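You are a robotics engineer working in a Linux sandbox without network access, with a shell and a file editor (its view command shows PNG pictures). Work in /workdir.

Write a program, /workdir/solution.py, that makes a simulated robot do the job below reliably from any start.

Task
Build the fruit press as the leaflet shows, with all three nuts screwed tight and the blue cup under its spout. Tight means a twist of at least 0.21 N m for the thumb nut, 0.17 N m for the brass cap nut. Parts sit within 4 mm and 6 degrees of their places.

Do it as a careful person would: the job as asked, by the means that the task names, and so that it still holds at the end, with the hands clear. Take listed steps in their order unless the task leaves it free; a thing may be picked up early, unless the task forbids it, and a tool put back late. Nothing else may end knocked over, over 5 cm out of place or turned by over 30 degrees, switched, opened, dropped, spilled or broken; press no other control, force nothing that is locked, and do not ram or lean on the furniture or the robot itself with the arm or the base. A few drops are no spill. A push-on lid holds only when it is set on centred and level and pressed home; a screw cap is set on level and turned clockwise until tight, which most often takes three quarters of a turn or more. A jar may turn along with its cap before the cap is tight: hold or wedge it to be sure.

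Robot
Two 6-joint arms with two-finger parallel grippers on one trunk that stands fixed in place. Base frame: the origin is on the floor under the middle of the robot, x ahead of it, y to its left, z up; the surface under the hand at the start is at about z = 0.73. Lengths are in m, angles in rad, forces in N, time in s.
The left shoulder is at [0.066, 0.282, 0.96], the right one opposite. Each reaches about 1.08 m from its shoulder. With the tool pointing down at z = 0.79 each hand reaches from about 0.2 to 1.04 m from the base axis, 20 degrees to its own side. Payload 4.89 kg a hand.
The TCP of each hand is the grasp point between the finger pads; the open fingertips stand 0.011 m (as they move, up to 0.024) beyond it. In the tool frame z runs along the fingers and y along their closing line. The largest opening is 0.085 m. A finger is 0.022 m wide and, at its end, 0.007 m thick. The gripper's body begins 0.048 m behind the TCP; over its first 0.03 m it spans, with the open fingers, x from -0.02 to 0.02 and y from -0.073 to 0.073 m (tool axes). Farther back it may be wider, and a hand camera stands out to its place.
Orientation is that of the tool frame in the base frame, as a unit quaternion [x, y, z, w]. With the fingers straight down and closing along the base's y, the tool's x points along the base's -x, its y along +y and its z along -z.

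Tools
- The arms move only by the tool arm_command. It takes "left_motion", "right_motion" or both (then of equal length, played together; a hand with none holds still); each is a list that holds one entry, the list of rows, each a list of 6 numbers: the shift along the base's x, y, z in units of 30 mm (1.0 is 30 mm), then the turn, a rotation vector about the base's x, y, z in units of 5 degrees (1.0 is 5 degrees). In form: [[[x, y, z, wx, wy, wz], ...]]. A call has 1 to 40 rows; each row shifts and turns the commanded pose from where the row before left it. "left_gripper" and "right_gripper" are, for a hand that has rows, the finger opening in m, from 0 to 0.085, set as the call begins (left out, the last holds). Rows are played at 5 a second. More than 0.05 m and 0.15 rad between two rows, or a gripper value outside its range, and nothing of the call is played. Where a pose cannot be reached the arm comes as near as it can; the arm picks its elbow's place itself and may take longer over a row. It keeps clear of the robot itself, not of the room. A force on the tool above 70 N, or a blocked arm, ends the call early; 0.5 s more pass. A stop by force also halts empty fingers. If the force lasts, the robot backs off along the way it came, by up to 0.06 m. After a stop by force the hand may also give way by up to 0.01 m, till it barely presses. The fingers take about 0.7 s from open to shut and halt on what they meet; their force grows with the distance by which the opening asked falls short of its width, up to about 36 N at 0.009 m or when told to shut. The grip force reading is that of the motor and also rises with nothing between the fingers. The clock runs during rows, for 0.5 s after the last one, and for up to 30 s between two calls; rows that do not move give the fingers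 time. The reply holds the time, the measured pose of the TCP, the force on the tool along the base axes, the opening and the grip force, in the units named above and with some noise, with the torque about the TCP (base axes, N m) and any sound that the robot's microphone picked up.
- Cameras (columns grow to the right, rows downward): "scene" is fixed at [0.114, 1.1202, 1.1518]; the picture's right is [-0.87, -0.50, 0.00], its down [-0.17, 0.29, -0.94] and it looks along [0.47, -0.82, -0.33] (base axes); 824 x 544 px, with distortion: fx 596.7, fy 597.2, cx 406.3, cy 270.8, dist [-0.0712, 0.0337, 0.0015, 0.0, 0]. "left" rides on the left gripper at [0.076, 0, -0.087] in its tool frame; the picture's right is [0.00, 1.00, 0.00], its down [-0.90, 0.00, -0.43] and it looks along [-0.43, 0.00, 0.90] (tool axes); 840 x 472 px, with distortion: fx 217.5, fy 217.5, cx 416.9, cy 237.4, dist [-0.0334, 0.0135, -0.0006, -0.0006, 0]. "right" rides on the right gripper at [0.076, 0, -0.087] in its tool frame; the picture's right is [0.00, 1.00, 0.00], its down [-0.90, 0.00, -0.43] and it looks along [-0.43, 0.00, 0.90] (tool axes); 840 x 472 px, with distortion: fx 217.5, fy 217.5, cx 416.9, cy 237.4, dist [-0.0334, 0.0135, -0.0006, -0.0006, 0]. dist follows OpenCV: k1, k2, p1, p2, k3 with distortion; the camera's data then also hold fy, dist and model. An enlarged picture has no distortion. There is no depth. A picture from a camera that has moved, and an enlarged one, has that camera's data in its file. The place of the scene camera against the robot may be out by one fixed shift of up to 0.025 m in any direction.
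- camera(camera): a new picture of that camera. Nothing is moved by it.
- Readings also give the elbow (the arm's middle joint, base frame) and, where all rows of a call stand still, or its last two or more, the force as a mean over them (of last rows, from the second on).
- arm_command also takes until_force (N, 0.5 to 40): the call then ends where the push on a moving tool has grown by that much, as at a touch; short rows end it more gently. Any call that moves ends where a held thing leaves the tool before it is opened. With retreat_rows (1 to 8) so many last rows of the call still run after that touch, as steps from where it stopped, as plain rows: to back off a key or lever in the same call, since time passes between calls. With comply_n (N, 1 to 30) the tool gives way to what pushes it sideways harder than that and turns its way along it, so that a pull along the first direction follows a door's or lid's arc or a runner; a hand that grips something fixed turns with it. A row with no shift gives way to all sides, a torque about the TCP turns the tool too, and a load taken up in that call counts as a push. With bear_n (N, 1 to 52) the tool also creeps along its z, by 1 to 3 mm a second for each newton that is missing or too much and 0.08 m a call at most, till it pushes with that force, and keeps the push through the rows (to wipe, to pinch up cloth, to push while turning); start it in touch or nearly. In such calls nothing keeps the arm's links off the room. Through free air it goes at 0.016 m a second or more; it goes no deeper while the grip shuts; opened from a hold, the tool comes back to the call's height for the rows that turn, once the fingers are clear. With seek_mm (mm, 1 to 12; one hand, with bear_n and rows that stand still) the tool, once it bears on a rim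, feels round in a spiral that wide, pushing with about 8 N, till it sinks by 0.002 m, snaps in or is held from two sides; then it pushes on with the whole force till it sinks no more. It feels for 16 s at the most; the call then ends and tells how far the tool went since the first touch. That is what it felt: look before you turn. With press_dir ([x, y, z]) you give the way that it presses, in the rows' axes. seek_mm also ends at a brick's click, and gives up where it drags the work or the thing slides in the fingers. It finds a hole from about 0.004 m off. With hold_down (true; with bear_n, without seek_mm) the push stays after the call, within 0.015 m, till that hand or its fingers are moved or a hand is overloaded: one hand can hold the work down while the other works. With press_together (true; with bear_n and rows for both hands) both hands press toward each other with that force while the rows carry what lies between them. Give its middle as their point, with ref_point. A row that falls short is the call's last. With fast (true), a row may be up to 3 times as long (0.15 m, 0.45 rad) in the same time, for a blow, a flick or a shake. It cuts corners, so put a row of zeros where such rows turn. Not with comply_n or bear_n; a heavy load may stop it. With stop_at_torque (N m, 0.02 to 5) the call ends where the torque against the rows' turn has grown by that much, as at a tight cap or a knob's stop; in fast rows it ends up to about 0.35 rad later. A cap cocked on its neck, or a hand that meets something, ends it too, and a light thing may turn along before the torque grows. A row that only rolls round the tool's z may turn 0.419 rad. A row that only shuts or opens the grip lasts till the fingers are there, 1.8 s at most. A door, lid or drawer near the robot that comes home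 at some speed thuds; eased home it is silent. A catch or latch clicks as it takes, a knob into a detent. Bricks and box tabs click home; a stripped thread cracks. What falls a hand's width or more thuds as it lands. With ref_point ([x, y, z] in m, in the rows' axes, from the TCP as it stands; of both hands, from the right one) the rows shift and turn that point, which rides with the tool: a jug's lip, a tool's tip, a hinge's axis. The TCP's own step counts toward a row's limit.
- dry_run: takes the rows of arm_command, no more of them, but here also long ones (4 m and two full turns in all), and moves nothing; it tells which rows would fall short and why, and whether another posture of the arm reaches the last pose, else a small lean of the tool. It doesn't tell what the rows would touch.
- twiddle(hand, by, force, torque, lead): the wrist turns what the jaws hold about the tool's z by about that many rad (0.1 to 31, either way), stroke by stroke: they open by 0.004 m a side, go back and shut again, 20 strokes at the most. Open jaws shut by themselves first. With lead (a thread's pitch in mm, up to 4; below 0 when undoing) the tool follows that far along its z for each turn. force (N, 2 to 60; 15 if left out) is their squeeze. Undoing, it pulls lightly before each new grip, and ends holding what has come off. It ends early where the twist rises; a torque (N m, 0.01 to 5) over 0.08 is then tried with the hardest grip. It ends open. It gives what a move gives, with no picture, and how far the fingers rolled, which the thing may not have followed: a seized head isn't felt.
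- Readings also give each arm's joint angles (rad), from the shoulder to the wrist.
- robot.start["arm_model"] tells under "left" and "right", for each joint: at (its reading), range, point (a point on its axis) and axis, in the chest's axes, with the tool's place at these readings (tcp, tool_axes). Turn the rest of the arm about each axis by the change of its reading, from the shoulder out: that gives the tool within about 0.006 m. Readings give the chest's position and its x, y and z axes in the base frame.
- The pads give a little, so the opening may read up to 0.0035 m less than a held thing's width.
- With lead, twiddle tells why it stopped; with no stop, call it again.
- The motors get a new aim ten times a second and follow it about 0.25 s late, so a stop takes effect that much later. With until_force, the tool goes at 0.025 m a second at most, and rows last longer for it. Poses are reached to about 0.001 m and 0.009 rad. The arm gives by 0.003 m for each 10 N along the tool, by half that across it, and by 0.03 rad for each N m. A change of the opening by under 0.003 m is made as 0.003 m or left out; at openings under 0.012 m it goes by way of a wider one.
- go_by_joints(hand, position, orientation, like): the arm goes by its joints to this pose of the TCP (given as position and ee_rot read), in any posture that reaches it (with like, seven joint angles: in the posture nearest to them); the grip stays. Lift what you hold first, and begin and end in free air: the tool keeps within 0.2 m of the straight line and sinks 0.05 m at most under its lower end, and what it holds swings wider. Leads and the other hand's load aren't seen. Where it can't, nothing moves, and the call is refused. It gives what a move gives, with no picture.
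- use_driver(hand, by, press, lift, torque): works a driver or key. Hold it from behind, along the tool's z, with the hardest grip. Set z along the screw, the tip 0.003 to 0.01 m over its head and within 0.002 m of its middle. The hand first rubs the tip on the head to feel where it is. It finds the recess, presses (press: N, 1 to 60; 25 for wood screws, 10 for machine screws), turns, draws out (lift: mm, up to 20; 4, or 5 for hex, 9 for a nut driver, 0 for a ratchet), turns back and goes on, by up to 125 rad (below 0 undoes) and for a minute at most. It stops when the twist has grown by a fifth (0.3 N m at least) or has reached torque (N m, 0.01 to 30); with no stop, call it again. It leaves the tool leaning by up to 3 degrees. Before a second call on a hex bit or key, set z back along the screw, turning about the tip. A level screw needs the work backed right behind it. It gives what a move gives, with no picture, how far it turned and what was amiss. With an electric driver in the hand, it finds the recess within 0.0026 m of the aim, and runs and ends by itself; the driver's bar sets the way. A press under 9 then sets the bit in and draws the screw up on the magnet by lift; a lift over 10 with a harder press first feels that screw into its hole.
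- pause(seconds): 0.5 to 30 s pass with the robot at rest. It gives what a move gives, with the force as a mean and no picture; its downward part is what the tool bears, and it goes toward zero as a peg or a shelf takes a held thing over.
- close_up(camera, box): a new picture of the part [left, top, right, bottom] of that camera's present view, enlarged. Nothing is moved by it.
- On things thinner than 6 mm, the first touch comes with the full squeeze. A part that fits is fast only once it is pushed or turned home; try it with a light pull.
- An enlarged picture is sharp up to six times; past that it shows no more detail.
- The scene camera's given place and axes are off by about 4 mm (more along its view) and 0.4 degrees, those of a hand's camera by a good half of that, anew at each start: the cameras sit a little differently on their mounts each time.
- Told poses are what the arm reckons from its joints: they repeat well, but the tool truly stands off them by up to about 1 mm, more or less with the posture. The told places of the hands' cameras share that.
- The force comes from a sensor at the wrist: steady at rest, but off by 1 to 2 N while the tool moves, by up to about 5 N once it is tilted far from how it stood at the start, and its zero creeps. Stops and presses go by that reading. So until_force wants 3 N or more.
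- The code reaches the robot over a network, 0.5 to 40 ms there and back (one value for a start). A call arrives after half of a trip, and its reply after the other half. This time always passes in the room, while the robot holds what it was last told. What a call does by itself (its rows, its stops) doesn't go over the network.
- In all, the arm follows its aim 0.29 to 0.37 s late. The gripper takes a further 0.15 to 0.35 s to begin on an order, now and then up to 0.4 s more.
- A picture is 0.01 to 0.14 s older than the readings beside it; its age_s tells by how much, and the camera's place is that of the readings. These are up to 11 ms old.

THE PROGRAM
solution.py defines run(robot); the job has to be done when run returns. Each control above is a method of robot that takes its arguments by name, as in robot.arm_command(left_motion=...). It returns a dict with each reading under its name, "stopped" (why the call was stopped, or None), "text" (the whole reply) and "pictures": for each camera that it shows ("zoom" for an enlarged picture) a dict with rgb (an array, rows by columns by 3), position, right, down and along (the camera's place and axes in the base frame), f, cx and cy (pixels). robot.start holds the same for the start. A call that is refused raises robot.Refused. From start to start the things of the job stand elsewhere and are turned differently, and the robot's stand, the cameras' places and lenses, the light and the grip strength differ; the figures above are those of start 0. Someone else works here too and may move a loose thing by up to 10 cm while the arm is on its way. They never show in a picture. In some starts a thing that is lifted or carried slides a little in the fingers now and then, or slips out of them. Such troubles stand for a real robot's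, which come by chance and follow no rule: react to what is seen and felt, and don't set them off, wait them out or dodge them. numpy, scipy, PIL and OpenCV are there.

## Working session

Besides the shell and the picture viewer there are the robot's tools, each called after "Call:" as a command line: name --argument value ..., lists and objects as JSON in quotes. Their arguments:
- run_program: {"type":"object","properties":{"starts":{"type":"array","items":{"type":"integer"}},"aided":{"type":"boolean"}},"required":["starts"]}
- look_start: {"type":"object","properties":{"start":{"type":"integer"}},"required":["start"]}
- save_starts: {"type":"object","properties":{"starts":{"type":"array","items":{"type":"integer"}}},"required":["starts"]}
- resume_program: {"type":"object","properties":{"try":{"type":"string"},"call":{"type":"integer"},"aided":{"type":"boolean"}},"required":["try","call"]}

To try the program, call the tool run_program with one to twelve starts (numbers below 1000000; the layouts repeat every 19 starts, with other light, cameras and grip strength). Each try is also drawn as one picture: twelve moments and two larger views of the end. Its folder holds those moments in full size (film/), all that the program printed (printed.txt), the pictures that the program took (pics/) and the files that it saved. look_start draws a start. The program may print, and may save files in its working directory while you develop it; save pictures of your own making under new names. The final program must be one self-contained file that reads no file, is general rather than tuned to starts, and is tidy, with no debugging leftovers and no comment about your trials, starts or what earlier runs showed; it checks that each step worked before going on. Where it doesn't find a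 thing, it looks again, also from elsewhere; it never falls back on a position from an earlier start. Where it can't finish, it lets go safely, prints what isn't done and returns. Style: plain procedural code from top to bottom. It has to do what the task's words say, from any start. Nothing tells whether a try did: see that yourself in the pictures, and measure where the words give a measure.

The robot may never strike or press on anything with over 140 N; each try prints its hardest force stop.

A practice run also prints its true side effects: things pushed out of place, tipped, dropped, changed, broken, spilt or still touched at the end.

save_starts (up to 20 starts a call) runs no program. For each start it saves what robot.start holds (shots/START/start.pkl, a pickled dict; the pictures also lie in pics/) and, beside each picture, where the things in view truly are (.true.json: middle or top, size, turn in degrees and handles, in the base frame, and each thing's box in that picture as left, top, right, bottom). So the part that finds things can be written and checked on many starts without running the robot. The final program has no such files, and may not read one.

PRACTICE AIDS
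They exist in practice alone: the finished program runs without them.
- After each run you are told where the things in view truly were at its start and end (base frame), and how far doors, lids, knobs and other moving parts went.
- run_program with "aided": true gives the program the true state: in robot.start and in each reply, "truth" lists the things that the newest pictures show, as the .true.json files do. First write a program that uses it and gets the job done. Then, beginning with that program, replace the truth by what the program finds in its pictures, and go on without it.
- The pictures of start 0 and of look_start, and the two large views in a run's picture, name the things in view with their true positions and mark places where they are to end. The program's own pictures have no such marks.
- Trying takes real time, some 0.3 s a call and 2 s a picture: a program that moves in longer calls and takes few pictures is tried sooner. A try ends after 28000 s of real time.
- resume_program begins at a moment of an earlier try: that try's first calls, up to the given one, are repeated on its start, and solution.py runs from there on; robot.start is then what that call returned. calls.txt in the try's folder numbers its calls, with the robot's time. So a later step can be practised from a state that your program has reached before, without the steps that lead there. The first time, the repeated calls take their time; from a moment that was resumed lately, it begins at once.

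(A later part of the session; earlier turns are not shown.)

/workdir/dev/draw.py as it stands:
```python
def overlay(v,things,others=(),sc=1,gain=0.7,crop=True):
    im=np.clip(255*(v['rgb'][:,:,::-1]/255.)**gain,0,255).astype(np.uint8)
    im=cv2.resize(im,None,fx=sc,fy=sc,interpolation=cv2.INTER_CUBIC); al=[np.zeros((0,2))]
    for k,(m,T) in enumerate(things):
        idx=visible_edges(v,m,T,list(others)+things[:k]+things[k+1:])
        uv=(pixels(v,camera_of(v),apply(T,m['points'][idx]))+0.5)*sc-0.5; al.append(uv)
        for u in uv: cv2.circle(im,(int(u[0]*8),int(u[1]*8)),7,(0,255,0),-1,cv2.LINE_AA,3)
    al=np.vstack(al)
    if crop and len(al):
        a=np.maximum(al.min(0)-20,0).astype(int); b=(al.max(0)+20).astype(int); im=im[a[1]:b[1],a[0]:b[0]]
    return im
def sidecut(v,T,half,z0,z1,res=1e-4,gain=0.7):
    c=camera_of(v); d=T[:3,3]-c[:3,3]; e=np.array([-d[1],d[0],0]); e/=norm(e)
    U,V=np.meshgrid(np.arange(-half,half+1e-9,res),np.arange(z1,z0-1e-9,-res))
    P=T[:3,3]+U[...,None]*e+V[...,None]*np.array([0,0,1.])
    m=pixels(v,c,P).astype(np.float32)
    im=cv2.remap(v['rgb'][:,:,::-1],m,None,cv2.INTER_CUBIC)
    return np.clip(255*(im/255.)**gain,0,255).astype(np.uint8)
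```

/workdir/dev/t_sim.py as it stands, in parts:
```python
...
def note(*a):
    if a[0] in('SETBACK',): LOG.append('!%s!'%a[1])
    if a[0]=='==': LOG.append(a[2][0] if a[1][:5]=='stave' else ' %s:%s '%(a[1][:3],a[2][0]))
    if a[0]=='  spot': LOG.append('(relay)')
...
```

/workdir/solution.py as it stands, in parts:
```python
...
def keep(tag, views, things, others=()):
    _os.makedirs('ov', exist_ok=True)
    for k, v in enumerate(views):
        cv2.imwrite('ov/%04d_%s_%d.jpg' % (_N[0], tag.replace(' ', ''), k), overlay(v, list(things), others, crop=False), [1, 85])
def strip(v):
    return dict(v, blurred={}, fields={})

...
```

```bash
cd /workdir; cat src/55_handle*
```

```text
# ---------------------------------------------------------------- taking parts and setting them down

# kind: the grip's offset along the part's y, the fingertips' height, the opening, the width (mm), the turn (degrees)
GRIPS = {
    "stand": (82, 71.5, 26, 8.3, 0),
    "cup": (0, 36, 76, 57, 0),
    "pan": (75.4, 5.5, 16, 5.7, 0),
    "floor": (-57.6, 15.2, 11, 5.7, 0),
    "stave": (0, 66, 22, 9, 0),
    "hoop": (52.7, 10, 26, 17.3, 0),
    "plunger": (0, 68, 48, 32, 0),
    "crossbar": (0, 74, 26, 10.6, 45),
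    "thumb nut": (0, 6, 44, 29.8, 0),
    "handwheel": (0, 3.5, 46, 34.7, 45),
    "cap nut": (0, 4, 39, 24.8, 0),
}
# kind: the height (mm) on its axis at which a fallen part is taken, and the opening and width for closing along its x
ACROSS = {"cup": (44, 76, 57), "stave": (76, 34, 24), "plunger": (62, 48, 32), "crossbar": (43, 34, 14.4),
          "thumb nut": (13.5, 44, 29.8), "cap nut": (8.5, 39, 24.8)}
LET_GO_ABOVE = {"pan": 0.005, "hoop": 0.005}  # a finger meets the stand's ring or a stave before the part is down
STOPS_ABOVE = {"pan": 0.005, "stave": 0.004, "hoop": 0.011, "thumb nut": 0.007, "handwheel": 0.001, "cap nut": 0.005}
THREADS = {"thumb nut": (1.25, 0.30), "cap nut": (1.0, 0.25)}  # pitch (mm) and tightening torque (N m)


def widths_of(name, grip=np.eye(4)):
    """The opening for reaching round the part, and its width in the grip."""
    kind = kind_of(name)
    return np.divide(ACROSS[kind][1:] if kind in ACROSS and abs(grip[0, 1]) > 0.9 else GRIPS[kind][2:4], 1000)


def grips_of(name):
    """The tool's poses for the grip, in the part's frame.

    The pan is taken between two of its lugs. A finger gets only 6 mm into a slot of the floor; leaning outward puts
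    the other one lower on the wall, by as much as lets the squeeze balance the floor's weight. The crossbar is taken
    by the square on its screw. On flat faces the hand may slant, to add to its reach or to keep off a post."""
    y, tip, _, width, turn = GRIPS[kind_of(name)]
    lean = np.clip((165 / STATE["squeeze"] - 3) / 17, 0.07, 0.24) if name == "floor" else 0
    slants = {"crossbar": (0, 0.26, -0.26), "stave": (0, 0.2, -0.2)}.get(kind_of(name), (0,))
    return [at(degrees=bearing) @ at(0, y, tip - 14.5 * lean) @ twist((0, 0, 0, lean, 0, 0))
            @ at(0, 0, 11 * abs(slant), turn + flip) @ twist((0, 0, 0, 0, slant, 0))
            @ at(z=1000 * fingertip(width / 1000)) @ DOWN
            for bearing in {"pan": (-36, 36), "crossbar": (0, 90)}.get(name, (0,))
            for flip in (0, 180) for slant in slants]


def cross_grips(name, inset, slants):
    """Grips for a fallen part, slanted against its axis, with that axis by inset (mm) inside a corner of the pads."""
    grips = []
    for turn in (90, 0) if kind_of(name) == "stave" else (90,):
        tip = 1000 * fingertip(widths_of(name, at(degrees=turn))[1])
        grips += [at(z=ACROSS[kind_of(name)][0], degrees=turn) @ twist((0, 0, 0, 0, slant, 0))
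                  @ at(side * (11 - inset), 0, tip - inset, flip) @ DOWN
                  for slant in slants for side in (1, -1) for flip in (0, 180)]
    return grips


def equal_turns(name):
    return turns(1 if name == "stand" else model_of(name)["symmetry"] or 24)


def equal_poses(name, T):
    return [T @ turn for turn in equal_turns(name)]


def hover_height(name):
    """How far above its grip the hand waits while it looks."""
    return model_of(name)["corners"][:, 2].max() - GRIPS[kind_of(name)][1] / 1000 + 0.022


def raised(T):
    return bool(T[2, 3] > STATE["table"] + 0.05)


def fallen(name):
    return kind_of(name) in ACROSS and tilt_of(WORLD[name]) > 0.5


def in_press(name, T):
    """Whether the pose is at or just over one of the part's places in the press."""
    places = [WORLD[support] @ place for kind, support, place, _, _ in leaflet_steps()
              if kind == kind_of(name) and support in WORLD]
    return raised(T) and tilt_of(T) < 0.3 and any(apart(T, P) < 0.012 and T[2, 3] < P[2, 3] + 0.04 for P in places)


def grip_pose(name, T, grip):
    return shifted(T @ grip, dz=LET_GO_ABOVE[name]) if name in LET_GO_ABOVE and in_press(name, T) else T @ grip


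def backed(goal, T, distance):
    """The tool's pose on its way in to the goal: along the axis of a part at T, or from above if that lies down."""
    return shifted(goal, *distance * (T[:3, 2] if 0.06 < tilt_of(T) < 0.7 else np.array([0, 0, 1])))


def ranked(hand, name, poses, grip, lift):
    """(cost, index) of the part's poses at which this grip has room, the easiest first."""
    wide, narrow = widths_of(name, grip)
    without = [name] + list(BUILT) * in_press(name, poses[0])
    options = []
    for k, pose in enumerate(poses):
        T, bottom = grip_pose(name, pose, grip), apply(pose, model_of(name)["corners"])[:, 2].min()
        if T[2, 2] > -0.45 or apply(T, hand_points(round(narrow * 1000)))[:, 2].min() < bottom + 0.0007:
            continue
        if arm_points(hand, shifted(T, dz=lift), 0.01) is None:
            continue
        tight = [headroom(hand, T, wide, height_map(margin, *without)) < 0 for margin in (0.002, 0.005, 0.012)]
        if not tight[0]:
            lean, roll = posture(hand, T)
            stretched = arm_points(hand, shifted(T, dz=lift), 0.03) is None
            cost = abs(roll - STATE["roll"]) + 12 * norm(lean) + 3 * tight[1] + 1.5 * tight[2] + 4 * stretched
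            options.append((cost, k))
    return sorted(options)


def plan(hand, name, start, goals, entry, grips=None):
    """The easiest way for this hand from start to one of the goals: (cost, pose, grip, the goal's index) or None."""
    sources = equal_poses(name, start)
    ways = []
    for grip in grips or grips_of(name):
        picks = ranked(hand, name, sources, grip, hover_height(name))
        places = ranked(hand, name, goals, grip, entry + 0.025) if picks else []
        ways += [(a + b, sources[i], grip, j) for a, i in picks[:2] for b, j in places[:2]]
    for cost, source, grip, j in sorted(ways, key=lambda way: way[0]):
        if route(hand, shifted(source @ grip, dz=0.03), shifted(goals[j] @ grip, dz=entry + 0.025),
                 widths_of(name, grip)[1], (name, inv(grip)), margins=(0.018,)):
            return cost, source, grip, j
    return None


def viewpoints(hand, name, hover):
    """A pose beside the hover, if there is room for one, and the hover itself."""
    heights, width = height_map(0.015), widths_of(name)[0]
    for T in [shifted(hover @ frame((0, y, 0)), dz=dz) for dz in (0.05, 0.1, 0.15, 0.02) for y in (0.07, -0.07)]:
        if headroom(hand, T, width, heights) > 0.015 and arm_points(hand, T, 0.012) is not None:
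            if route(hand, hover, T, width, margins=(0.018,)):
                return [T, hover]
    return [hover]


def refit(views, model, T, slack, others):
    """The fit from T or, if that is clearly better, from the likeliest pose near it; and its score."""
    close = fit(views, model, T, slack, NEAR, others)
    wide = fit(views, model, likeliest(views, model, T, nearby(model), others), slack, FAR, others)
    return wide if wide[1] > close[1] + 0.04 else close


def relocate(name, T):
    """Records a part's new pose, and takes along what is built on it."""
    move = T @ inv(WORLD[name])
    WORLD[name] = T
    for other, support in BUILT.items():
        if support == name and other != "cup":
            relocate(other, move @ WORLD[other])


def measure(hand, name, T, stops):
    """Views the part, thought to be at T, from these stops, and records its pose; it is lost if it is not there."""
    model, others = model_of(name), scenery(name)
    views = []
    for stop in stops:
        if norm(stop - AIM[hand]) > 0.01:
            travel(hand, stop)
        views.append(look_at(hand, name, T))
    found, quality = refit(views, model, T, FREE, others)
    note("  measured", name, _mm(T, found), quality, "z", (found[2, 3] - STATE["table"]) * 1000)
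    if tilt_of(found) * model["corners"][:, 0].max() < 0.001:
        found, quality = fit(views, model, frame(found[:3, 3], yaw_of(found)), UPRIGHT, NEAR[1:], others)
        note("  levelled", _mm(T, found), quality)
    keep("m" + name, views, [(model, found)], others)
    if quality < FOUND or score(views[-1:], model, found, others) < 0.8 * FOUND:
        LOST[name] = WORLD.pop(name)[:2, 3]
        raise Setback(f"the {kind_of(name)} is not where it should be")
    WORLD[name] = found
    return found


def grasp(hand, name, goal):
    """Goes down round the part to the tool pose goal, and takes hold of it."""
    T = WORLD[name]
    wide, narrow = widths_of(name, inv(T) @ goal)
    glide(hand, backed(goal, T, hover_height(name) - 0.017))
    deeper, pace = (0.001, 0.0012) if name == "floor" else (0.0, 0.004)
    glide(hand, backed(goal, T, -deeper), pace, until_force=4)
    note("  at grip", _mm(goal, tool(hand)))
    if tool(hand)[2, 3] > goal[2, 3] + 0.003:
        glide(hand, backed(goal, T, hover_height(name)))
        raise Setback(f"the fingers did not get round the {kind_of(name)}")
    set_fingers(hand, squeezed(name))
    if abs(opening(hand) - narrow + 0.001) > 0.0035:
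        set_fingers(hand, wide)
        glide(hand, backed(goal, T, hover_height(name)), 0.01)
        raise Setback(f"the fingers did not close well on the {kind_of(name)}")
    HELD[hand] = (name, frame((inv(tool(hand)) @ goal)[:3, 3] * (1, 0, 1)) @ inv(goal) @ WORLD.pop(name))


def pick(hand, name, source, grip):
    """Looks at the part once more and takes hold of it."""
    take_turn(hand)
    stops = viewpoints(hand, name, backed(source @ grip, source, hover_height(name)))
    travel(hand, stops[0], widths_of(name, grip)[0])
    T = measure(hand, name, source, stops)
    if not ranked(hand, name, [T], grip, 0.02):
        raise Setback(f"the {kind_of(name)} needs another grip")
    if not raised(T) and tilt_of(T) < 0.1:
        HOME[name] = T
    grasp(hand, name, grip_pose(name, T, grip))


def measure_hold(hand):
    """Finds anew how the part sits in the fingers, where it may have slid or sagged."""
    name, hold = HELD[hand]
    model, before, others = model_of(name), tool(hand) @ hold, scenery()
    views = [look(hand, np.vstack([apply(shifted(before, dz=dz), model["corners"]) for dz in (0, -0.008)]))]
    pinch = inv(hold) @ frame((0, 0, 0.015))
    sag = 0.06 * (GRIPS[kind_of(name)][0] != 0)
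    slack = (0.001, 0.001, 0.003, sag, 0.05, 0.04 * (kind_of(name) != "stave"))
    slides = [pinch @ twist((0, 0, dz, rx, ry, 0)) @ inv(pinch) for dz in np.arange(-2, 13) * 0.001
              for rx in np.unique(np.arange(-7, 8) * sag / 2) for ry in np.arange(-4, 5) * 0.035]
    fits = [fit(views, model, before, np.minimum(slack, [0.0005] * 3 + [0.005] * 3), NEAR[1:], others, pinch),
            fit(views, model, before, slack, NEAR, others, pinch),
            fit(views, model, likeliest(views, model, before, slides, others, 0.0007), slack, NEAR, others, pinch)]
    T = fits[np.argmax([quality - doubt for (_, quality), doubt in zip(fits, (0, 0.04, 0.08))])][0]
    note("  hold", _mm(before, T), *[q for _, q in fits])
    HELD[hand] = (name, inv(tool(hand)) @ T)
    keep("hold" + name, views, [(model, tool(hand) @ HELD[hand][1])], others)


def carry(hand, T):
    """Brings the held part to this pose and sees how it sits in the fingers there."""
    travel(hand, T @ inv(HELD[hand][1]))
    measure_hold(hand)


def lower(hand, T, entry):
    """Lowers the held part to the pose T till it bears; tells how far above T it has stopped."""
    name, hold = HELD[hand]
    goal = T @ inv(hold)
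    mouth = WORLD["hoop"] if name == "plunger" and raised(T) else T
    for height in (entry + 0.012, entry + 0.004):
        if tool(hand)[2, 3] > goal[2, 3] + height:
            glide(hand, shifted(goal, *(mouth - T)[:2, 3], height))
    glide(hand, shifted(goal, dz=-0.006), 0.003, until_force=10 if raised(T) and name != "hoop" else 4)
    note("  down", _mm(goal, tool(hand)))
    return tool(hand)[2, 3] - goal[2, 3]


def let_go(hand):
    name, hold = HELD.pop(hand)
    WORLD[name] = tool(hand) @ hold
    set_fingers(hand, widths_of(name, inv(hold))[0])
    rise(hand, hover_height(name), 0.01)


def sight_support(hand, support, place):
    """Finds anew where the support is, while the held part hangs over its place on it."""
    name, hold = HELD[hand]
    corners = model_of(name)["corners"]
    foot = apply(WORLD[support] @ place, corners[corners[:, 2] < 0.025])
    views = [look_at(hand, support, WORLD[support]),
             look(hand, np.vstack([foot + offset for offset in rod(0.02, -0.01, 0.01, sides=4)]))]
    model, others = model_of(support), scenery(support) + [(model_of(name), tool(hand) @ hold)]
    T, quality = refit(views, model, WORLD[support], (0.002, 0.002, 0, 0, 0, 0.01), others)
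    note("  support", support, _mm(WORLD[support], T), quality)
    keep("set" + name, views, [(model, T), others[-1]], others[:-1])
    if quality < 0.8 * FOUND:
        raise Setback(f"the {support} is not where it should be")
    relocate(support, T)


def set_on(hand, support, place, entry):
    """Lowers the held part to its place, which is given in the support's frame."""
    name = HELD[hand][0]
    for x, y in ((0, 0), (0, 0), (1, 0), (-1, 0), (0, 1), (0, -1)):
        carry(hand, shifted(WORLD[support] @ place, dz=entry + 0.025))
        if name != "cup":
            sight_support(hand, support, place)
        if lower(hand, WORLD[support] @ place @ at(x, y), entry) < STOPS_ABOVE.get(kind_of(name), 0) + 0.0025:
            return
    raise Setback(f"the {kind_of(name)} does not go down to its place")


def misfit(name, T, goal):
    """How far the part is off, as a share of what the task allows; a raised edge counts as well."""
    corners = model_of(name)["corners"]
    middle = (0, 0, corners[:, 2].max() / 2)
    lifted = (apply(T, corners) - apply(frame(goal[:3, 3], yaw_of(T)), corners))[:, 2].max()
    angle = norm(turn_between(T, goal)) if model_of(name)["symmetry"] else tilt_of(T)
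    return max(norm(apply(T, middle) - apply(goal, middle)) / 0.004, angle / np.radians(6), lifted / 0.005)


def regrip(hand, name):
    """Takes a part that is nearly in place again, by its highest side; returns the turn by which it then counts."""
    T = WORLD[name]
    ways = [(cost - 1000 * (T @ turn @ grip)[2, 3], turn, grip) for grip in grips_of(name)
            for cost, k in ranked(hand, name, equal_poses(name, T), grip, 0.03)
            for turn in [equal_turns(name)[k]]]
    if not ways:
        raise Setback(f"the {kind_of(name)} cannot be taken again")
    _, turn, grip = min(ways, key=lambda way: way[0])
    target = grip_pose(name, T @ turn, grip)
    WORLD[name] = T @ turn
    travel(hand, shifted(target, dz=hover_height(name)), widths_of(name)[0])
    grasp(hand, name, target)
    return turn


def nudge(hand, name, goal):
    """Sets a part right that is nearly in place. A hoop that has caught on a stave is drawn out over it."""
    T = WORLD[name]
    turn = regrip(hand, name)
    goal = frame(goal[:3, 3], yaw_of(goal if model_of(name)["symmetry"] else T)) @ turn
    hold = HELD[hand][1]
    rise(hand, 0.002)
    if name == "hoop" and tilt_of(T) > 0.015:
        glide(hand, shifted(AIM[hand], *(goal @ at(y=2) - tool(hand) @ hold)[:2, 3]), 0.002)
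        lower(hand, goal @ at(y=2), 0.01)
    glide(hand, shifted(goal @ inv(hold), dz=0.002), 0.003, until_force=10)
    lower(hand, goal, 0.01)
    let_go(hand)
    WORLD[name] = WORLD[name] @ inv(turn)


def settle(hand, name, goal):
    """Looks how the part has come to rest, and corrects it until it sits well within what is allowed."""
    for allowed in (0.55, 0.6, 0.7, 0.8, 0.9):
        error = misfit(name, measure(hand, name, goal, viewpoints(hand, name, AIM[hand])[::-1]), goal)
        note("  misfit", name, error)
        if error < allowed:
            WORLD[name] = frame(np.r_[WORLD[name][:2, 3], goal[2, 3]], yaw_of(WORLD[name]))
            return
        if error > 3 or allowed == 0.9:
            break
        nudge(hand, name, goal)
    raise Setback(f"the {kind_of(name)} has not come to rest in its place")


def twiddle(hand, pitch, torque):
    """Turns a nut on, or off with a pitch below 0, until something stops it; returns what did."""
    for _ in range(5):
        stopped = call("twiddle", hand=hand, by=31 * np.sign(pitch), force=25, torque=torque, lead=pitch)["stopped"]
        AIM[hand] = tool(hand)
        if stopped:
            break
    return stopped or ""


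def screw(hand, goal):
    """Turns the held nut down until it is tight on its seat; one that binds on the way is taken off again."""
    name, hold = HELD.pop(hand)
    pitch, torque = THREADS[kind_of(name)]
    for _ in range(3):
        tight = "torque asked" in twiddle(hand, pitch, torque)
        HELD[hand] = (name, hold)
        let_go(hand)
        T = measure(hand, name, WORLD[name], viewpoints(hand, name, AIM[hand])[::-1])
        note("  nut", tight, _mm(goal, T))
        seated = apart(T, goal) < 0.003 and T[2, 3] < goal[2, 3] + 0.002
        if tight and seated:
            return
        if apart(T, goal) > 0.003:
            break
        regrip(hand, name)
        name, hold = HELD.pop(hand)
        if tight:
            twiddle(hand, -pitch, 2 * torque)
            HELD[hand] = (name, hold)
            break
    raise Setback(f"the {kind_of(name)} has not come down tight on its seat")
```

```bash
cd /workdir; cat src/57_recover* src/60_run*; cat dev/hooks.py dev/x_steps.py dev/x_drop.py
```

```text
# ---------------------------------------------------------------- making room and mending mishaps

def radius_of(name):
    return norm(model_of(name)["corners"][:, :2], axis=1).max()


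def bare_level(view, spot, radius):
    """The height of the spot over the table if it is all table or all tray within radius, else None."""
    rgb, x, y, _ = top_view(view, spot, STATE["table"], radius, 0.002)
    wood = coloured(rgb, "wood")[np.hypot(x - spot[0], y - spot[1]) < radius].mean()
    return 0.0 if wood > 0.98 else TRAY_TOP if wood < 0.02 else None


def free_spot(name, near, suits):
    """A pose on bare table or tray, close to near, that has room for the part and for which suits is true."""
    used = np.vstack([apply(T, model_of(other)["corners"])[:, :2] for other, T in HOME.items()])
    outline = ConvexHull(used).equations
    grid = np.stack(np.meshgrid(np.arange(0.3, 1.0, 0.02), np.arange(-0.6, 0.95, 0.02)), -1).reshape(-1, 2)
    heights = height_map(radius_of(name) + 0.012, name)[cells(grid)]
    spots = grid[(heights < STATE["table"] + 0.001) & ((grid @ outline[:, :2].T + outline[:, 2]).max(1) < -0.015)]
    middle = view = None
    for spot in sorted(spots, key=lambda spot: norm(spot - near)):
        if not suits(frame(np.r_[spot, STATE["table"]])):
            continue
        if middle is None or norm(spot - middle) > 0.09:
            middle, view = spot, look_over(hand_near(spot), spot, 0.19)
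        level = bare_level(view, spot, radius_of(name) + 0.008)
        note("  spot", spot, level)
        if level is not None:
            return frame(np.r_[spot, STATE["table"] + level])
    raise Setback(f"there is no free spot for the {kind_of(name)}")


def set_down(hand, T):
    """Stands the held part on the table or a tray, in the pose T."""
    carry(hand, shifted(T, dz=0.045))
    lower(hand, T, 0.02)
    let_go(hand)


def hand_over(name, goals, entry):
    """Has one hand set the part down where the other can take it on to one of the goals."""
    for giver, taker in (HANDS, HANDS[::-1]):
        if any(ranked(taker, name, goals, grip, entry + 0.025) for grip in grips_of(name)):
            if plan(giver, name, WORLD[name], equal_poses(name, WORLD[name]), 0.02):
                break
    else:
        raise Setback(f"neither hand can bring the {kind_of(name)} to its place")

    def suits(T):
        return (all(arm_points(hand, pointing_down(hand, T[:3, 3] + (0, 0, 0.18))) is not None for hand in HANDS)
                and plan(taker, name, T, goals, entry) and plan(giver, name, WORLD[name], equal_poses(name, T), 0.02))

    spots = equal_poses(name, free_spot(name, WORLD[name][:2, 3], suits))
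    _, source, grip, k = plan(giver, name, WORLD[name], spots, 0.02)
    pick(giver, name, source, grip)
    rise(giver, 0.03, 0.008)
    set_down(giver, spots[k])


def turning(name, goals):
    """A way to bring a fallen part to one of the goals, with the hand slanted: (hand, pose, grip, goal) or None."""
    T = WORLD[name]
    slants = (tilt_of(T) + tilt_of(goals[0])) / 2 + np.array([0, -0.17, 0.17, -0.4, 0.4])
    for inset in (8, 5.5, 3.5, 2):
        for hand in sorted(HANDS, key=lambda hand: norm(T[:3, 3] - BASE[hand])):
            way = plan(hand, name, T, goals, 0.02, cross_grips(name, inset, slants))
            if way:
                return hand, way[1], way[2], goals[way[3]]
    return None


def set_upright(name):
    """Stands a fallen part up. One that is upside down or hemmed in is first laid down in an open place."""
    way = turning(name, equal_poses(name, HOME[name]))
    if not way:
        heights = height_map(0.11, name)
        spot = free_spot(name, WORLD[name][:2, 3], lambda T: heights[cells(T[None, :3, 3])] < STATE["table"] + 0.04
                         and 0.35 < norm(T[:2, 3] - BASE[hand_near(T[:2, 3])][:2]) < 0.68)
        ways = (turning(name, [spot @ turn @ rest for turn in turns(12)]) for rest in rests_of(name))
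        way = next(filter(None, ways), None)
    if not way:
        raise Setback(f"there is no room to take up the fallen {kind_of(name)}")
    hand, source, grip, goal = way
    note("== upright", name, hand, "call", _N[0], np.degrees([tilt_of(source), tilt_of(goal), np.pi - tilt_of(source @ grip), np.pi - tilt_of(goal @ grip)]), goal[:3, 3])
    pick(hand, name, source, grip)
    rise(hand, 0.03, 0.008)
    set_down(hand, goal)
    LOST[name] = WORLD.pop(name)[:2, 3]
    tidy_up()


def clear_cup_place():
    """Drags the stand back by its ring if a tray reaches into the place where the cup has to stand."""
    for _ in range(3):
        place = WORLD["stand"] @ at(y=-CUP_OUT)
        view = look_over("left", place[:2, 3], 0.07, 0.27)
        rgb, x, y, _ = top_view(view, place[:2, 3], STATE["table"] + TRAY_TOP, 0.05, 0.001)
        tray = cv2.medianBlur(coloured(rgb, "grey").astype(np.float32), 5) > 0.6
        across, back, _ = apply(inv(place), np.c_[x[tray], y[tray], x[tray]]).T
        inside = (np.hypot(across, back) < 0.0275) & (back < 0)
        keep("room", [view], [(model_of("cup"), place)])
        depth = (back[inside] + np.sqrt(0.0275 ** 2 - across[inside] ** 2)).max(initial=0)
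        if depth < 0.001:
            return
        note("  tray reaches in by", depth * 1000)
        way = plan("left", "stand", WORLD["stand"], [WORLD["stand"]], 0.1)
        if not way:
            break
        pick("left", "stand", *way[1:3])
        glide("left", shifted(AIM["left"], *place[:2, 1] * (depth + 0.009)), 0.003)
        let_go("left")
        measure("left", "stand", WORLD["stand"], viewpoints("left", "stand", AIM["left"])[::-1])
        WORLD["stand"] = frame(np.r_[WORLD["stand"][:2, 3], STATE["table"]], yaw_of(WORLD["stand"]))
    raise Setback("the cup's place could not be cleared")


def put_back(hand):
    """Sets the held part down where it last stood."""
    name = HELD[hand][0]
    homes = equal_poses(name, HOME[name])
    options = ranked(hand, name, homes, inv(HELD[hand][1]), 0.05)
    if not options:
        raise Setback(f"the {kind_of(name)} cannot be put back")
    set_down(hand, homes[options[0][1]])


def put_down_here(hand):
    if feel_down(hand, 0.19, 6) or feel_down(hand, 0.19, 6):
        let_go(hand)


def tidy_up():
    """Empties the hands and finds what has gone missing."""
    for hand in list(HELD):
        put_back(hand)
    for name, spot in list(LOST.items()):
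        recover(name, spot)
        note("  found again", name, WORLD[name][:3, 3] * 1000, np.degrees(tilt_of(WORLD[name])))
        del LOST[name]


# ---------------------------------------------------------------- the leaflet's steps

def leaflet_steps():
    """(kind, what it sits on, its place there, its equal turns, the height in mm over which it is guided)"""
    slots = (90, 54, 126, 18, 162, 198, 342, 234, 306, 270)
    return [("cup", "stand", at(y=-CUP_OUT, degrees=90), 2, 0),
            ("pan", "stand", at(z=PLATE_TOP), 1, 10.5),
            ("floor", "pan", at(z=PAN_FLOOR), 1, 9),
            *[("stave", "floor", at(degrees=a - 90) @ at(y=SLOT_RADIUS, z=SLOT_FLOOR), 2, 17) for a in slots],
            ("hoop", "stand", at(z=PLATE_TOP + PAN_FLOOR + HOOP_SEAT), 10, 17),
            ("plunger", "stand", at(z=PLATE_TOP + PAN_FLOOR + FLOOR_TOP), 24, 76),
            ("crossbar", "stand", at(z=POST_TOP), 2, 32),
            *[("thumb nut", "crossbar", at(x=x, z=20.3), 24, 12) for x in (-POST_X, POST_X)],
            ("handwheel", "crossbar", at(z=72.5), 4, 28),
            ("cap nut", "crossbar", at(z=88), 24, 11)]


def choose(names, goals, entry):
    """The easiest way to bring one of these parts to a goal: (hand, part, pose, grip, the goal's index) or None."""
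    ways = []
    for hand in HANDS:
        for name in names:
            way = plan(hand, name, WORLD[name], goals, entry)
            if way:
                ways.append((way[0] - SIDE[hand] * STATE["leftward"], hand, name, *way[1:]))
                break
    return min(ways, key=lambda way: way[0])[1:] if ways else None


def prepare(kind, goals, entry):
    """Chooses the part to take next, as choose does, after standing it up or handing it over if it needs that."""
    for _ in range(6):
        names = sorted((name for name in WORLD if kind_of(name) == kind and name not in BUILT), key=lambda name: (
            not raised(WORLD[name]), fallen(name), norm(WORLD[name][:3, 3] - BASE["left"])))
        choice = not fallen(names[0]) and choose([name for name in names if not fallen(name)], goals, entry)
        if choice:
            return choice
        tilted = [name for name in names if kind in ACROSS and tilt_of(WORLD[name]) > 0.15]
        if tilted:
            set_upright(tilted[0])
        else:
            hand_over(names[0], goals, entry)
    raise Setback(f"the {kind} is still out of reach")


def install(kind, support, place, count, entry):
    """Brings one part of this kind to its place."""
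    entry /= 1000
    places = [place @ turn for turn in turns(count)]
    goals = [WORLD[support] @ place for place in places]
    hand, name, source, grip, k = prepare(kind, goals, entry)
    note("==", name, hand, "call", _N[0], "rolls", posture(hand, source @ grip)[1], posture(hand, goals[k] @ grip)[1])
    pick(hand, name, source, grip)
    rise(hand, 0.03, 0.008)
    set_on(hand, support, places[k], entry)
    if kind in THREADS:
        screw(hand, WORLD[support] @ places[k])
    else:
        let_go(hand)
        settle(hand, name, WORLD[support] @ places[k])
    WORLD[name] = WORLD[name] @ inv(turns(count)[k])
    BUILT[name] = support


def check_cup():
    """Looks whether the cup still stands under the spout, and else brings it back in from the front."""
    goals = [WORLD["stand"] @ at(y=-CUP_OUT, degrees=a) for a in (90, 270)]
    view = look_over("left", goals[0][:2, 3], 0.03, 0.2)
    T, quality = refit([view], model_of("cup"), goals[0], ROUGH, scenery("cup"))
    note("  cup", _mm(goals[0], T), quality)
    keep("cup", [view], [(model_of("cup"), T)], scenery("cup"))
    if quality > FOUND and apart(T, goals[0]) < 0.003:
        return
    BUILT.pop("cup", None)
    LOST["cup"] = WORLD.pop("cup")[:2, 3]
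    tidy_up()
    hand, _, T, grip, k = prepare("cup", goals, 0)
    pick(hand, "cup", T, grip)
    rise(hand, 0.007, 0.005)
    goal = shifted(goals[k] @ inv(HELD[hand][1]), dz=0.01)
    if apart(T, goals[k]) > 0.04:
        travel(hand, shifted(goal, *WORLD["stand"][:2, 1] * -0.045))
    glide(hand, goal, 0.005, until_force=5)
    lower(hand, goals[k], 0)
    let_go(hand)
    settle(hand, "cup", goals[k])


def persist(action, *arguments):
    """Tries an action until it works, in the later tries with other wrist rolls and the other hand first."""
    for roll, leftward in ((0, 2), (0, 2), (1.3, 2), (0, -20), (-1.3, 20), (0, 2), (1.3, -20), (0, 2)):
        STATE.update(roll=roll, leftward=leftward)
        try:
            tidy_up()
            action(*arguments)
            return True
        except (Setback, STATE["robot"].Refused) as setback:
            print(f"Setback: {setback}.")
            note("SETBACK", setback, "call", _N[0])
    return False


def withdraw(hand):
    """Lets go of what is still held, where something bears it, and takes the hand away."""
    for action in (put_back, put_down_here, park):
        try:
            if hand in HELD or action is park:
                action(hand)
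        except (Setback, STATE["robot"].Refused) as setback:
            print(f"Setback: {setback}.")


def run(robot):
    begin(robot)
    jobs = [("finding the parts", survey), ("clearing the cup's place", clear_cup_place),
            *[(f"fitting the {step[0]}", install, *step) for step in leaflet_steps()], ("checking the cup", check_cup)]
    while jobs and persist(*jobs[0][1:]):
        jobs.pop(0)
    for hand in HANDS:
        withdraw(hand)
    print("Not done: " + ", ".join(job[0] for job in jobs) if jobs else "The press is built.")


# ================= dev hooks
import pickle as _pk, time as _time, os as _os, json as _json, traceback as _tb
_LOG = open('log.txt', 'w', buffering=1)
_N = [0]
_T0 = _time.time()
def note(*a):
    if a and isinstance(a[0], str) and a[0] == '  identified':
        m, f, r, v = a[-1]; a = a[:-1]; _pk.dump(dict(name=a[1], middle=m, foot=f, rough=r, views=[strip(x) for x in v], WORLD=dict(WORLD), MOUNT=dict(MOUNT), BALANCE=dict(BALANCE), table=STATE['table']), open('close%04d.pkl' % _N[0], 'wb'))
    t = ' '.join(str(np.round(x, 2) if isinstance(x, (float, np.floating, np.ndarray)) else x) for x in a)
    _LOG.write(' ' + t.strip() if t.startswith('      resid') else '\n' + t); _LOG.flush()
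def _mm(A, B):
    return '[%.1f %.1f %.1f | %.1f %.1f %.1f]' % tuple(np.r_[(B - A)[:3, 3] * 1000, np.degrees(turn_between(A, B))])
_call = call
def call(control, **a):
    r = _call(control, **a); _N[0] += 1
    if control not in ('close_up', 'camera'):
        h = a.get('hand') or ('left' if 'left_motion' in a else 'right')
        o = {k: (round(v, 4) if isinstance(v, float) else v) for k, v in a.items() if 'motion' not in k}
        note('    #%d %.0fs %s %s n=%d' % (_N[0], r['time'], control[:3], h[0], len(a.get(h + '_motion', [[]])[0])), o or '', r[h + '_position'], 'F', r[h + '_wrist_force'], 'w', str(r[h + '_width']), str(r[h + '_gripper_force']), (r['stopped'] or '').replace('the force on the tool changed by as much as was asked', 'TOUCH').split('; the commanded')[0][:260],
             *[l for l in r['text'].split('\n') if 'sound' in l or 'hear' in l or (control == 'twiddle' and not l.startswith(('left_', 'right_', 'chest', 'time', 'left j', 'right j')))])
    return r
exec(open('/workdir/dev/draw.py').read())
def keep(tag, views, things, others=()):
    _os.makedirs('ov', exist_ok=True)
    for k, v in enumerate(views):
        cv2.imwrite('ov/%04d_%s_%d.jpg' % (_N[0], tag.replace(' ', ''), k), overlay(v, list(things), others, crop=False), [1, 85])
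def strip(v):
    return dict(v, blurred={}, fields={})

_RECORDS = ('READINGS', 'AIM', 'BASE', 'LENS', 'BALANCE', 'CAMERA', 'MOUNT', 'WORLD', 'HELD', 'HOME', 'LOST', 'BUILT')
def _save(k):
    d = {n: globals()[n] for n in _RECORDS if n != 'READINGS'}; d['LENS'] = {h: strip(v) for h, v in LENS.items()}
    d['STATE'] = {a: b for a, b in STATE.items() if a != 'robot'}; d['N'] = _N[0]
    _pk.dump(d, open('state%s.pkl' % (k if isinstance(k, str) else '%02d' % k), 'wb'))
    if not isinstance(k, str): note('STEP', k, 'after call', _N[0], 'real', round(_time.time() - _T0))
_note = note
def note(*a):
    _note(*a)
    if a and isinstance(a[0], str) and a[0] == 'SETBACK': _save('S%d' % _N[0])
def run(robot):
    cfg = _json.load(open('/workdir/dev/cfg.json')); first = 0
    try:
        if 'arm_model' in robot.start and robot.start['time'] < 0.1:
            begin(robot); assert persist(survey)
            for n, T in WORLD.items():
                if 'holder' not in n and n[:5] != 'stave': note(n, np.round(T[:3, 3], 4).tolist(), np.degrees(yaw_of(T)))
            note('table', STATE['table'] * 1000, *[_mm(np.eye(4), MOUNT[h]) for h in HANDS])
            _save('C'); assert persist(clear_cup_place)
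        else:
            first = cfg['first']; d = _pk.load(open('/workdir/runs/%s/state%s.pkl' % (cfg['from'], cfg.get('state', '%02d' % first)), 'rb'))
            for n in _RECORDS[1:-1]: globals()[n].update(d.get(n, {}))
            BUILT.update(d['BUILT'] if isinstance(d['BUILT'], dict) else {n: {'pan': 'stand', 'cup': 'stand', 'floor': 'pan', 'crossbar': 'stand'}.get(n, 'floor' if kind_of(n) in ('stave', 'hoop', 'plunger') else 'crossbar') for n in d['BUILT']}); STATE.update(dict(wary=0.0, leftward=2), **d['STATE'], robot=robot); READINGS.update(robot.start); _N[0] = d['N']
            for h in HANDS:
                if norm((AIM[h] - tool(h))[:3, 3]) > 0.0015: AIM[h] = tool(h)
        exec(cfg.get('pre', ''), globals()); k = first - 1
        for k, step in list(enumerate(leaflet_steps()))[first:cfg['last'] + 1]:
            _save(k)
            if not persist(install, *step):
                note('GIVEUP', k, step[0]); print('GIVEUP', k)
                for hand in HANDS: withdraw(hand)
                return
        _save(k + 1)
        if cfg['last'] >= 19:
            note('DONE', persist(check_cup))
            for hand in HANDS: withdraw(hand)
        if cfg.get('post'): exec(open('/workdir/dev/' + cfg['post']).read(), globals())
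    except Exception:
        note('FAIL', _tb.format_exc())

def views_of(spot, radius, height, foot=0.0):
    hand = hand_near(spot)
    return [look_over(hand, spot, radius, height, None, np.multiply(a, height), foot) for a in ((0, 0), (-0.1, 0.33), (-0.1, -0.33))]
def drop(name, rng):
    for hand in sorted(HANDS, key=lambda h: norm(WORLD[name][:2, 3] - BASE[h][:2])):
        way = plan(hand, name, WORLD[name], [WORLD[name]], 0.02)
        if way: break
    pick(hand, name, *way[1:3]); rise(hand, 0.03, 0.008)
    for _ in range(50):
        xy = WORLD['stand'][:2, 3] + (AIM[hand][:2, 3] - WORLD['stand'][:2, 3]) * rng.uniform(0.25, 1) + rng.normal(size=2) * 0.02
        goal = twist(np.r_[0, 0, 0, rng.normal(size=2) * (0.12 if kind_of(name) in ('pan', 'floor', 'hoop', 'handwheel') else 0.35), 0]) @ AIM[hand]; goal[:3, 3] = np.r_[xy, AIM[hand][2, 3]]
        room = headroom(hand, goal, OPEN, height_map(0.02), HELD[hand])
        goal = shifted(goal, dz=rng.uniform(0.02, 0.07) - room)
        if np.isfinite(room) and headroom(hand, goal, OPEN, height_map(0.02), HELD[hand]) > 0.01 and route(hand, AIM[hand], goal, 0.03, HELD[hand]): break
    travel(hand, goal)
    name, hold = HELD.pop(hand); LOST[name] = (tool(hand) @ hold)[:2, 3]
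    set_fingers(hand, widths_of(name)[0] + 0.008); rise(hand, 0.04)
def run(robot):
    cfg = _json.load(open('/workdir/dev/cfg.json'))
    try:
        begin(robot); assert persist(survey)
        rng = np.random.default_rng(int(abs(WORLD['stand'][0, 3]) * 1e6))
        names = ['stave 0', 'stave 9', 'stave 5', 'stave 2', 'thumb nut 0', 'thumb nut 1', 'cap nut', 'plunger', 'cup', 'crossbar', 'hoop', 'handwheel', 'pan', 'floor']
        for k, name in enumerate(rng.permutation(names)[:cfg['count']]):
            name = str(name)
            try:
                drop(name, rng); spot = LOST.pop(name)
                views = views_of(spot, 0.17, 0.3)
                _pk.dump(dict(name=name, spot=spot, views=[strip(v) for v in views], WORLD=dict(WORLD), MOUNT=dict(MOUNT), BALANCE=dict(BALANCE), table=STATE['table'], N=_N[0]), open('drop%d.pkl' % k, 'wb'))
                note('DROPPED', name, spot, 'call', _N[0])
            except Exception:
                note('FAIL', _tb.format_exc())
                for h in list(HELD): put_down_here(h)
    except Exception:
        note('FAIL', _tb.format_exc())
```

```bash
cd /workdir/dev; cat t_sim.py; cat t_drop.py; cat ed.py; cat eng.py; cat lg.sh
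```

```text
"""kinematic rehearsal: true poses, no pictures. usage: t_sim.py first_step seeds layouts..."""
from t_plan import *
import time
class Rb:
    class Refused(Exception): pass
LOG=[]; CUR={}
def note(*a):
    if a[0] in('SETBACK',): LOG.append('!%s!'%a[1])
    if a[0]=='==': LOG.append(a[2][0] if a[1][:5]=='stave' else ' %s:%s '%(a[1][:3],a[2][0]))
    if a[0]=='  spot': LOG.append('(relay)')
import eng, t_plan
G=eng.__dict__
def put(h,T):
    READINGS[h+'_position']=T[:3,3].copy(); READINGS[h+'_ee_rot']=Rotation.from_matrix(T[:3,:3]).as_quat(); READINGS[h+'_wrist_force']=[0,0,0]
def call(control,**a):
    h='left' if 'left_motion' in a else 'right'; T=tool(h); CUR['rows']=CUR.get('rows',0)+len(a[h+'_motion'][0])
    for r in np.array(a[h+'_motion'][0])*np.repeat([0.03,np.radians(5)],3):
        T=frame(T[:3,3])@twist(r)@frame(-T[:3,3])@T
        if arm_points(h,T) is None and 'x' not in LOG[-1:]: LOG.append('x')
    put(h,T)
    if h+'_gripper' in a:
        w=a[h+'_gripper']; READINGS[h+'_width']=max(w,widths_of(CUR['name'])[1]) if 'name' in CUR else w
    return {'stopped':None}
def measure(hand,name,T,stops):
    CUR['name']=name
    for stop in stops:
        if norm(stop-AIM[hand])>0.01: travel(hand,stop,widths_of(name)[0])
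    WORLD[name]=T; return T
def lower(hand,T,entry):
    glide(hand,T@inv(HELD[hand][1])); return 0
def bare_level(view,spot,radius):
    x,y,_=apply(inv(rack_of()),np.r_[spot,0]); d=max(abs(x)-0.16,abs(y-0.09)-0.175)
    if y<-0.125+radius: LOG.append('OFFTABLE')
    return TRAY_TOP if d<-radius else 0.0 if d>radius else None
G.update(refit=lambda v,m,T,*a:(T,0.5),note=note,call=call,measure=measure,lower=lower,measure_hold=lambda h:None,sight_support=lambda *a:None,twiddle=lambda *a:'torque asked',look=lambda *a:None,bare_level=bare_level,print=lambda *a,**k:None)
import os
if os.environ.get('V'):
    _route=G['route']
    def route(hand,start,goal,width,load=None,**k):
        r=_route(hand,start,goal,width,load,**k)
        if r is None and sys._getframe(1).f_code.co_name=='travel':
            h=height_map(0.018); line=poses_between(hand,start,goal)
            sys.stdout.write('NOROUTE %s %s -> %s by %s\n'%(hand,start[:3,3].round(3),goal[:3,3].round(3),sys._getframe(2).f_code.co_name))
            for T in line:
                zs=[z for z in np.arange(0.74,1.4,0.01) if arm_points(hand,shifted(T,dz=z-T[2,3])) is not None]
                ok=[z for z in zs if headroom(hand,shifted(T,dz=z-T[2,3]),width,h,load)>0.015]
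                sys.stdout.write('%.2f/%.2f '%(min(ok,default=0),max(zs,default=0)))
            sys.stdout.write('\n')
        return r
    G['route']=route
    _ho=G['hand_over']
    def hand_over(name,*a):
        sys.stdout.write('HO %s %s\n'%(name,[(n,(apply(inv(rack_of()),WORLD[n][:3,3])[:2]*1000).round()) for n in SMALL[1:] if n not in BUILT])); return _ho(name,*a)
    G['hand_over']=hand_over
first=int(sys.argv[1])
for i in map(int,sys.argv[3:]):
  for seed in range(int(sys.argv[2])):
    t0=time.time()
    if not layout(i): break
    STATE.update(robot=Rb,roll=0,leftward=2,wary=0.0); LOG.clear(); CUR.clear(); HELD.clear(); LOST.clear()
    rng=np.random.default_rng(seed*100+i); R=rack_of()
    for n in SMALL[2:]: del WORLD[n]
    for n in SMALL[2:]:
        while True:
            T=R@at(rng.uniform(-150,170),rng.uniform(-10,185))
            if height_map(0.024)[cells(T[None,:3,3])][0]<0.731 and np.abs(apply(inv(WORLD['handwheel']),T[:3,3])[:2]).max()>0.08: WORLD[n]=HOME[n]=T; break
    for h in HANDS:
        AIM[h]=pointing_down(h,BASE[h]+(0.34,0.24*SIDE[h],0.18)); put(h,AIM[h]); READINGS[h+'_width']=0.085
    for k,step in enumerate(leaflet_steps()):
        if k<first:
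            n=[n for n in WORLD if kind_of(n)==step[0] and n not in BUILT][0]; WORLD[n]=WORLD[step[1]]@step[2]; BUILT[n]=step[1]
        elif not persist(install,*step): LOG.append('GIVEUP'); break
    else:
        LOG.append(' cup %s'%persist(check_cup))
        for h in HANDS: withdraw(h)
    sys.stdout.write('%d.%d %s rows %d %.0fs\n'%(i,seed,''.join(x for j,x in enumerate(LOG) if len(x)<3 or x not in LOG[j-1:j] or x[0]!='!'),CUR.get('rows',0),time.time()-t0)); sys.stdout.flush()
import sys; sys.path.insert(0,'/workdir/dev')
from eng import *
import time
FILES=sorted(glob.glob('/workdir/runs/038*/drop*.pkl'))
def case(i):
    d=pickle.load(open(FILES[i],'rb'))
    WORLD.clear(); WORLD.update(d['WORLD']); MOUNT.update(d['MOUNT']); BALANCE.update(d['BALANCE']); STATE['table']=d['table']
    return d
def patch(v,spot,r=0.13,px=220):
    rgb,x,y,_=top_view(v,spot,STATE['table']+0.015,r,2*r/px)
    return np.ascontiguousarray(np.clip(255*(rgb[:,:,::-1].transpose(1,0,2)[::-1,::-1]/255)**0.8,0,255).astype(np.uint8))
if __name__=='__main__':
    ims=[]
    for i in range(len(FILES)):
        d=case(i); im=patch(d['views'][0],d['spot'],px=190); cv2.putText(im,'%d %s'%(i,d['name']),(2,12),0,0.45,(0,0,0),3); cv2.putText(im,'%d %s'%(i,d['name']),(2,12),0,0.45,(0,255,255),1); ims.append(im)
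    mont(ims,8)
def sub(f,a,b):
    f='/workdir/'+f; s=open(f).read(); assert s.count(a)==1,(f,s.count(a),a); open(f,'w').write(s.replace(a,b))
def cut(f,start,end,new):
    f='/workdir/'+f; s=open(f).read(); i=s.index(start); j=s.index(end,i+1) if end else len(s); open(f,'w').write(s[:i]+new+s[j:])
import glob as _g
_sub,_cut=sub,cut
def _f(f): return f if '/' in f else 'src/'+_g.glob('/workdir/src/'+f+'*')[0].split('/')[-1]
def sub(f,a,b): _sub(_f(f),a,b)
def cut(f,s,e,n): _cut(_f(f),s,e,n)
import sys; sys.path.insert(0,'/workdir/dev')
from tools import *
for f in sorted(glob.glob('/workdir/src/[0-8]*.py')): exec(compile(open(f).read(),f,'exec'))
STATE.update(table=0.73,roll=0.0,leftward=2,wary=0.0)
BALANCE.update(left=np.ones(3,"f"),right=np.ones(3,"f"))
MOUNT.update({'left':np.eye(4),'right':np.eye(4)})
def note(*a): print(*a)
def mkview(p,hand=None):
    v=dict(p); T=np.eye(4); T[:3,:3]=Rotation.from_matrix(np.c_[p['right'],p['down'],p['along']]).as_matrix(); T[:3,3]=p['position']
    v['told']=T; v['blurred']={}; v['fields']={}; v['fingers']=[]
    if hand: v['hand']=hand
    return v
exec(open('/workdir/dev/draw.py').read())
def restore(run,k):
    d=pickle.load(open(glob.glob('/workdir/runs/%03d_*'%run)[0]+'/state%02d.pkl'%k,'rb'))
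    for n in ('AIM','BASE','LENS','BALANCE','CAMERA','MOUNT','WORLD','HELD','HOME','LOST'): globals()[n].clear(); globals()[n].update(d.get(n,{}))
    BUILT.clear(); BUILT.update(d['BUILT'] if isinstance(d['BUILT'],dict) else {n:'' for n in d['BUILT']}); STATE.update(d['STATE']); return d
def pview(run,n,hand='left',width=85):
    v=mkview(load(glob.glob('/workdir/runs/%03d_*'%run)[0]+'/pics/%03d_zoom.png'%n),hand)
    v['fingers']=[(hand_shape(width),v['told']@inv(CAMERA[hand]))]; return v
def _mm(A, B):
    return '[%.1f %.1f %.1f | %.1f %.1f %.1f]' % tuple(np.r_[(B - A)[:3, 3] * 1000, np.degrees(turn_between(A, B))])
def rdir(run): return glob.glob('/workdir/runs/%s*'%run)[0]
def restore(run,k):
    d=pickle.load(open(rdir(run)+'/state%s.pkl'%(k if isinstance(k,str) else '%02d'%k),'rb'))
    for n in ('AIM','BASE','LENS','BALANCE','CAMERA','MOUNT','WORLD','HELD','HOME','LOST'): globals()[n].clear(); globals()[n].update(d.get(n,{}))
    BUILT.clear(); BUILT.update(d['BUILT'] if isinstance(d['BUILT'],dict) else {n:'' for n in d['BUILT']}); STATE.update(d['STATE']); return d
def pview(run,n,hand='left',width=85):
    v=mkview(load(rdir(run)+'/pics/%03d_zoom.png'%n),hand)
    v['fingers']=[(hand_shape(width),v['told']@inv(CAMERA[hand]))]; return v
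def mm(A,B): return _mm(A,B)
def keep(*a): pass
_N=[0]
def cview(run,n,hand='left',width=85):
    calls=[int(l.split()[0]) for l in open(rdir(run)+'/calls.txt') if 'close_up' in l]
    files=sorted(glob.glob(rdir(run)+'/pics/*_zoom.png'),key=lambda f:int(f.split('/')[-1].split('_')[0]))
    calls=calls[-len(files):] if run[:3] not in ('036',) and len(calls)>len(files) and 'ALL' not in globals() else calls
    return pview(run,int(files[calls.index(n)].split('/')[-1].split('_')[0]),hand,width)
#!/bin/bash
# lg.sh RUNGLOB [from-regex [lines [filter]]]
d=$(ls -d /workdir/runs/$1* | tail -1)
sed -e 's/stopped in row \([0-9]*\) ([a-z]* hand): /@\1 /' -e "s/{'\(left\|right\)_gripper': \([0-9.]*\)}/g\2/" -e "s/{'until_force': \([0-9]*\)}/u\1/" -e 's/^ *//' -e 's/, /,/g' -e 's/ arm / /' $d/log.txt | grep -E "${4:-.}" | grep -E -m1 -A${3:-40} "${2:-.}" | cut -c1-${W:-170}
```

```bash
cd /workdir/dev; cat > clean.py <<'E'
import glob,re,ast
src=''.join(open(f).read() for f in sorted(glob.glob('/workdir/src/[0-8]*.py')))
lines=[l for l in src.split('\n') if not l.strip().startswith(('note(','keep('))]
out='\n'.join(lines).rstrip()+'\n'
open('/workdir/solution.py','w').write(out); compile(out,'solution.py','exec')
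print(len(lines),'lines; long:',[i+1 for i,l in enumerate(lines) if len(l)>120])
E
(timeout 560 python t_sim.py 0 1 0 1 2 3 4 5 6 7 8 9 > /tmp/sim_a.txt 2>&1 &
timeout 560 python t_sim.py 0 1 10 11 12 13 14 15 16 17 18 > /tmp/sim_b.txt 2>&1; wait); cat /tmp/sim_a.txt /tmp/sim_b.txt
```

```text
0.0  cup:l  pan:l  flo:l llllllllll hoo:l  plu:l  cro:l  thu:l  thu:l  han:r  cap:l  cup True rows 1773 11s
1.0  cup:l  pan:l  flo:l llllllllll hoo:l  plu:l  cro:l  thu:l  thu:r OFFTABLE(relay) han:l (relay) cap:l  cup True rows 2067 23s
2.0  cup:l  pan:l  flo:l llllllllll hoo:l  plu:l  cro:l  thu:l (relay)(relay)(relay)(relay) thu:l (relay) han:l  cap:l  cup True rows 2002 18s
3.0  cup:l  pan:l  flo:l llllllllll hoo:l  plu:l  cro:l  thu:l  thu:l  han:r  cap:l  cup True rows 1727 12s
4.0  cup:l  pan:l  flo:l llllllllll hoo:l  plu:l  cro:l  thu:l  thu:l  han:r  cap:l  cup True rows 1814 12s
5.0  cup:l  pan:l  flo:l llllllllll hoo:l  plu:l  cro:l  thu:l  thu:l (relay)(relay)(relay)(relay)(relay)(relay)OFFTABLE(relay) han:l  cap:l  cup True rows 1976 14s
6.0  cup:l  pan:l  flo:l llllllllll hoo:l  plu:l  cro:l  thu:l  thu:r (relay) han:l (relay)(relay)(relay) cap:l  cup True rows 2004 16s
7.0  cup:l  pan:l  flo:l llllllllll hoo:l  plu:l  cro:l  thu:l  thu:l  han:r  cap:l  cup True rows 1729 10s
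8.0  cup:l  pan:l  flo:l llllllllll hoo:l  plu:l  cro:l  thu:l  thu:l  han:r  cap:l  cup True rows 1731 10s
9.0  cup:l  pan:l  flo:l llllllllll hoo:l  plu:l  cro:l  thu:l  thu:l (relay) han:l  cap:l  cup True rows 1871 12s
10.0  cup:l  pan:l  flo:l llllllllll hoo:l  plu:l  cro:l  thu:l  thu:r  han:r  cap:l  cup True rows 1744 11s
11.0  cup:l  pan:l  flo:l llllllllll hoo:l  plu:l  cro:l  thu:l  thu:l  han:r  cap:l  cup True rows 1752 11s
12.0  cup:l  pan:l  flo:l llllllllll hoo:l  plu:l  cro:l  thu:l  thu:l  han:r  cap:l  cup True rows 1816 12s
13.0  cup:l  pan:l  flo:l llllllllll hoo:l  plu:l  cro:l  thu:l  thu:l  han:l  cap:l  cup True rows 1717 15s
14.0  cup:l  pan:l  flo:l llllllllll hoo:l  plu:l  cro:l  thu:l  thu:l  han:r  cap:l  cup True rows 1785 12s
15.0  cup:l  pan:l  flo:l llllllllll hoo:l  plu:l  cro:l  thu:l  thu:l  han:r  cap:l  cup True rows 1812 11s
16.0  cup:l  pan:l  flo:l llllllllll hoo:l  plu:l  cro:l  thu:l  thu:l  han:r  cap:l  cup True rows 1794 12s
17.0  cup:l  pan:l  flo:l llllllllll hoo:l  plu:l  cro:l  thu:l  thu:l  han:r  cap:l  cup True rows 1807 10s
18.0  cup:l  pan:l  flo:l llllllllrl hoo:l  plu:l  cro:l  thu:l  thu:l  han:r  cap:l  cup True rows 1794 10s
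```

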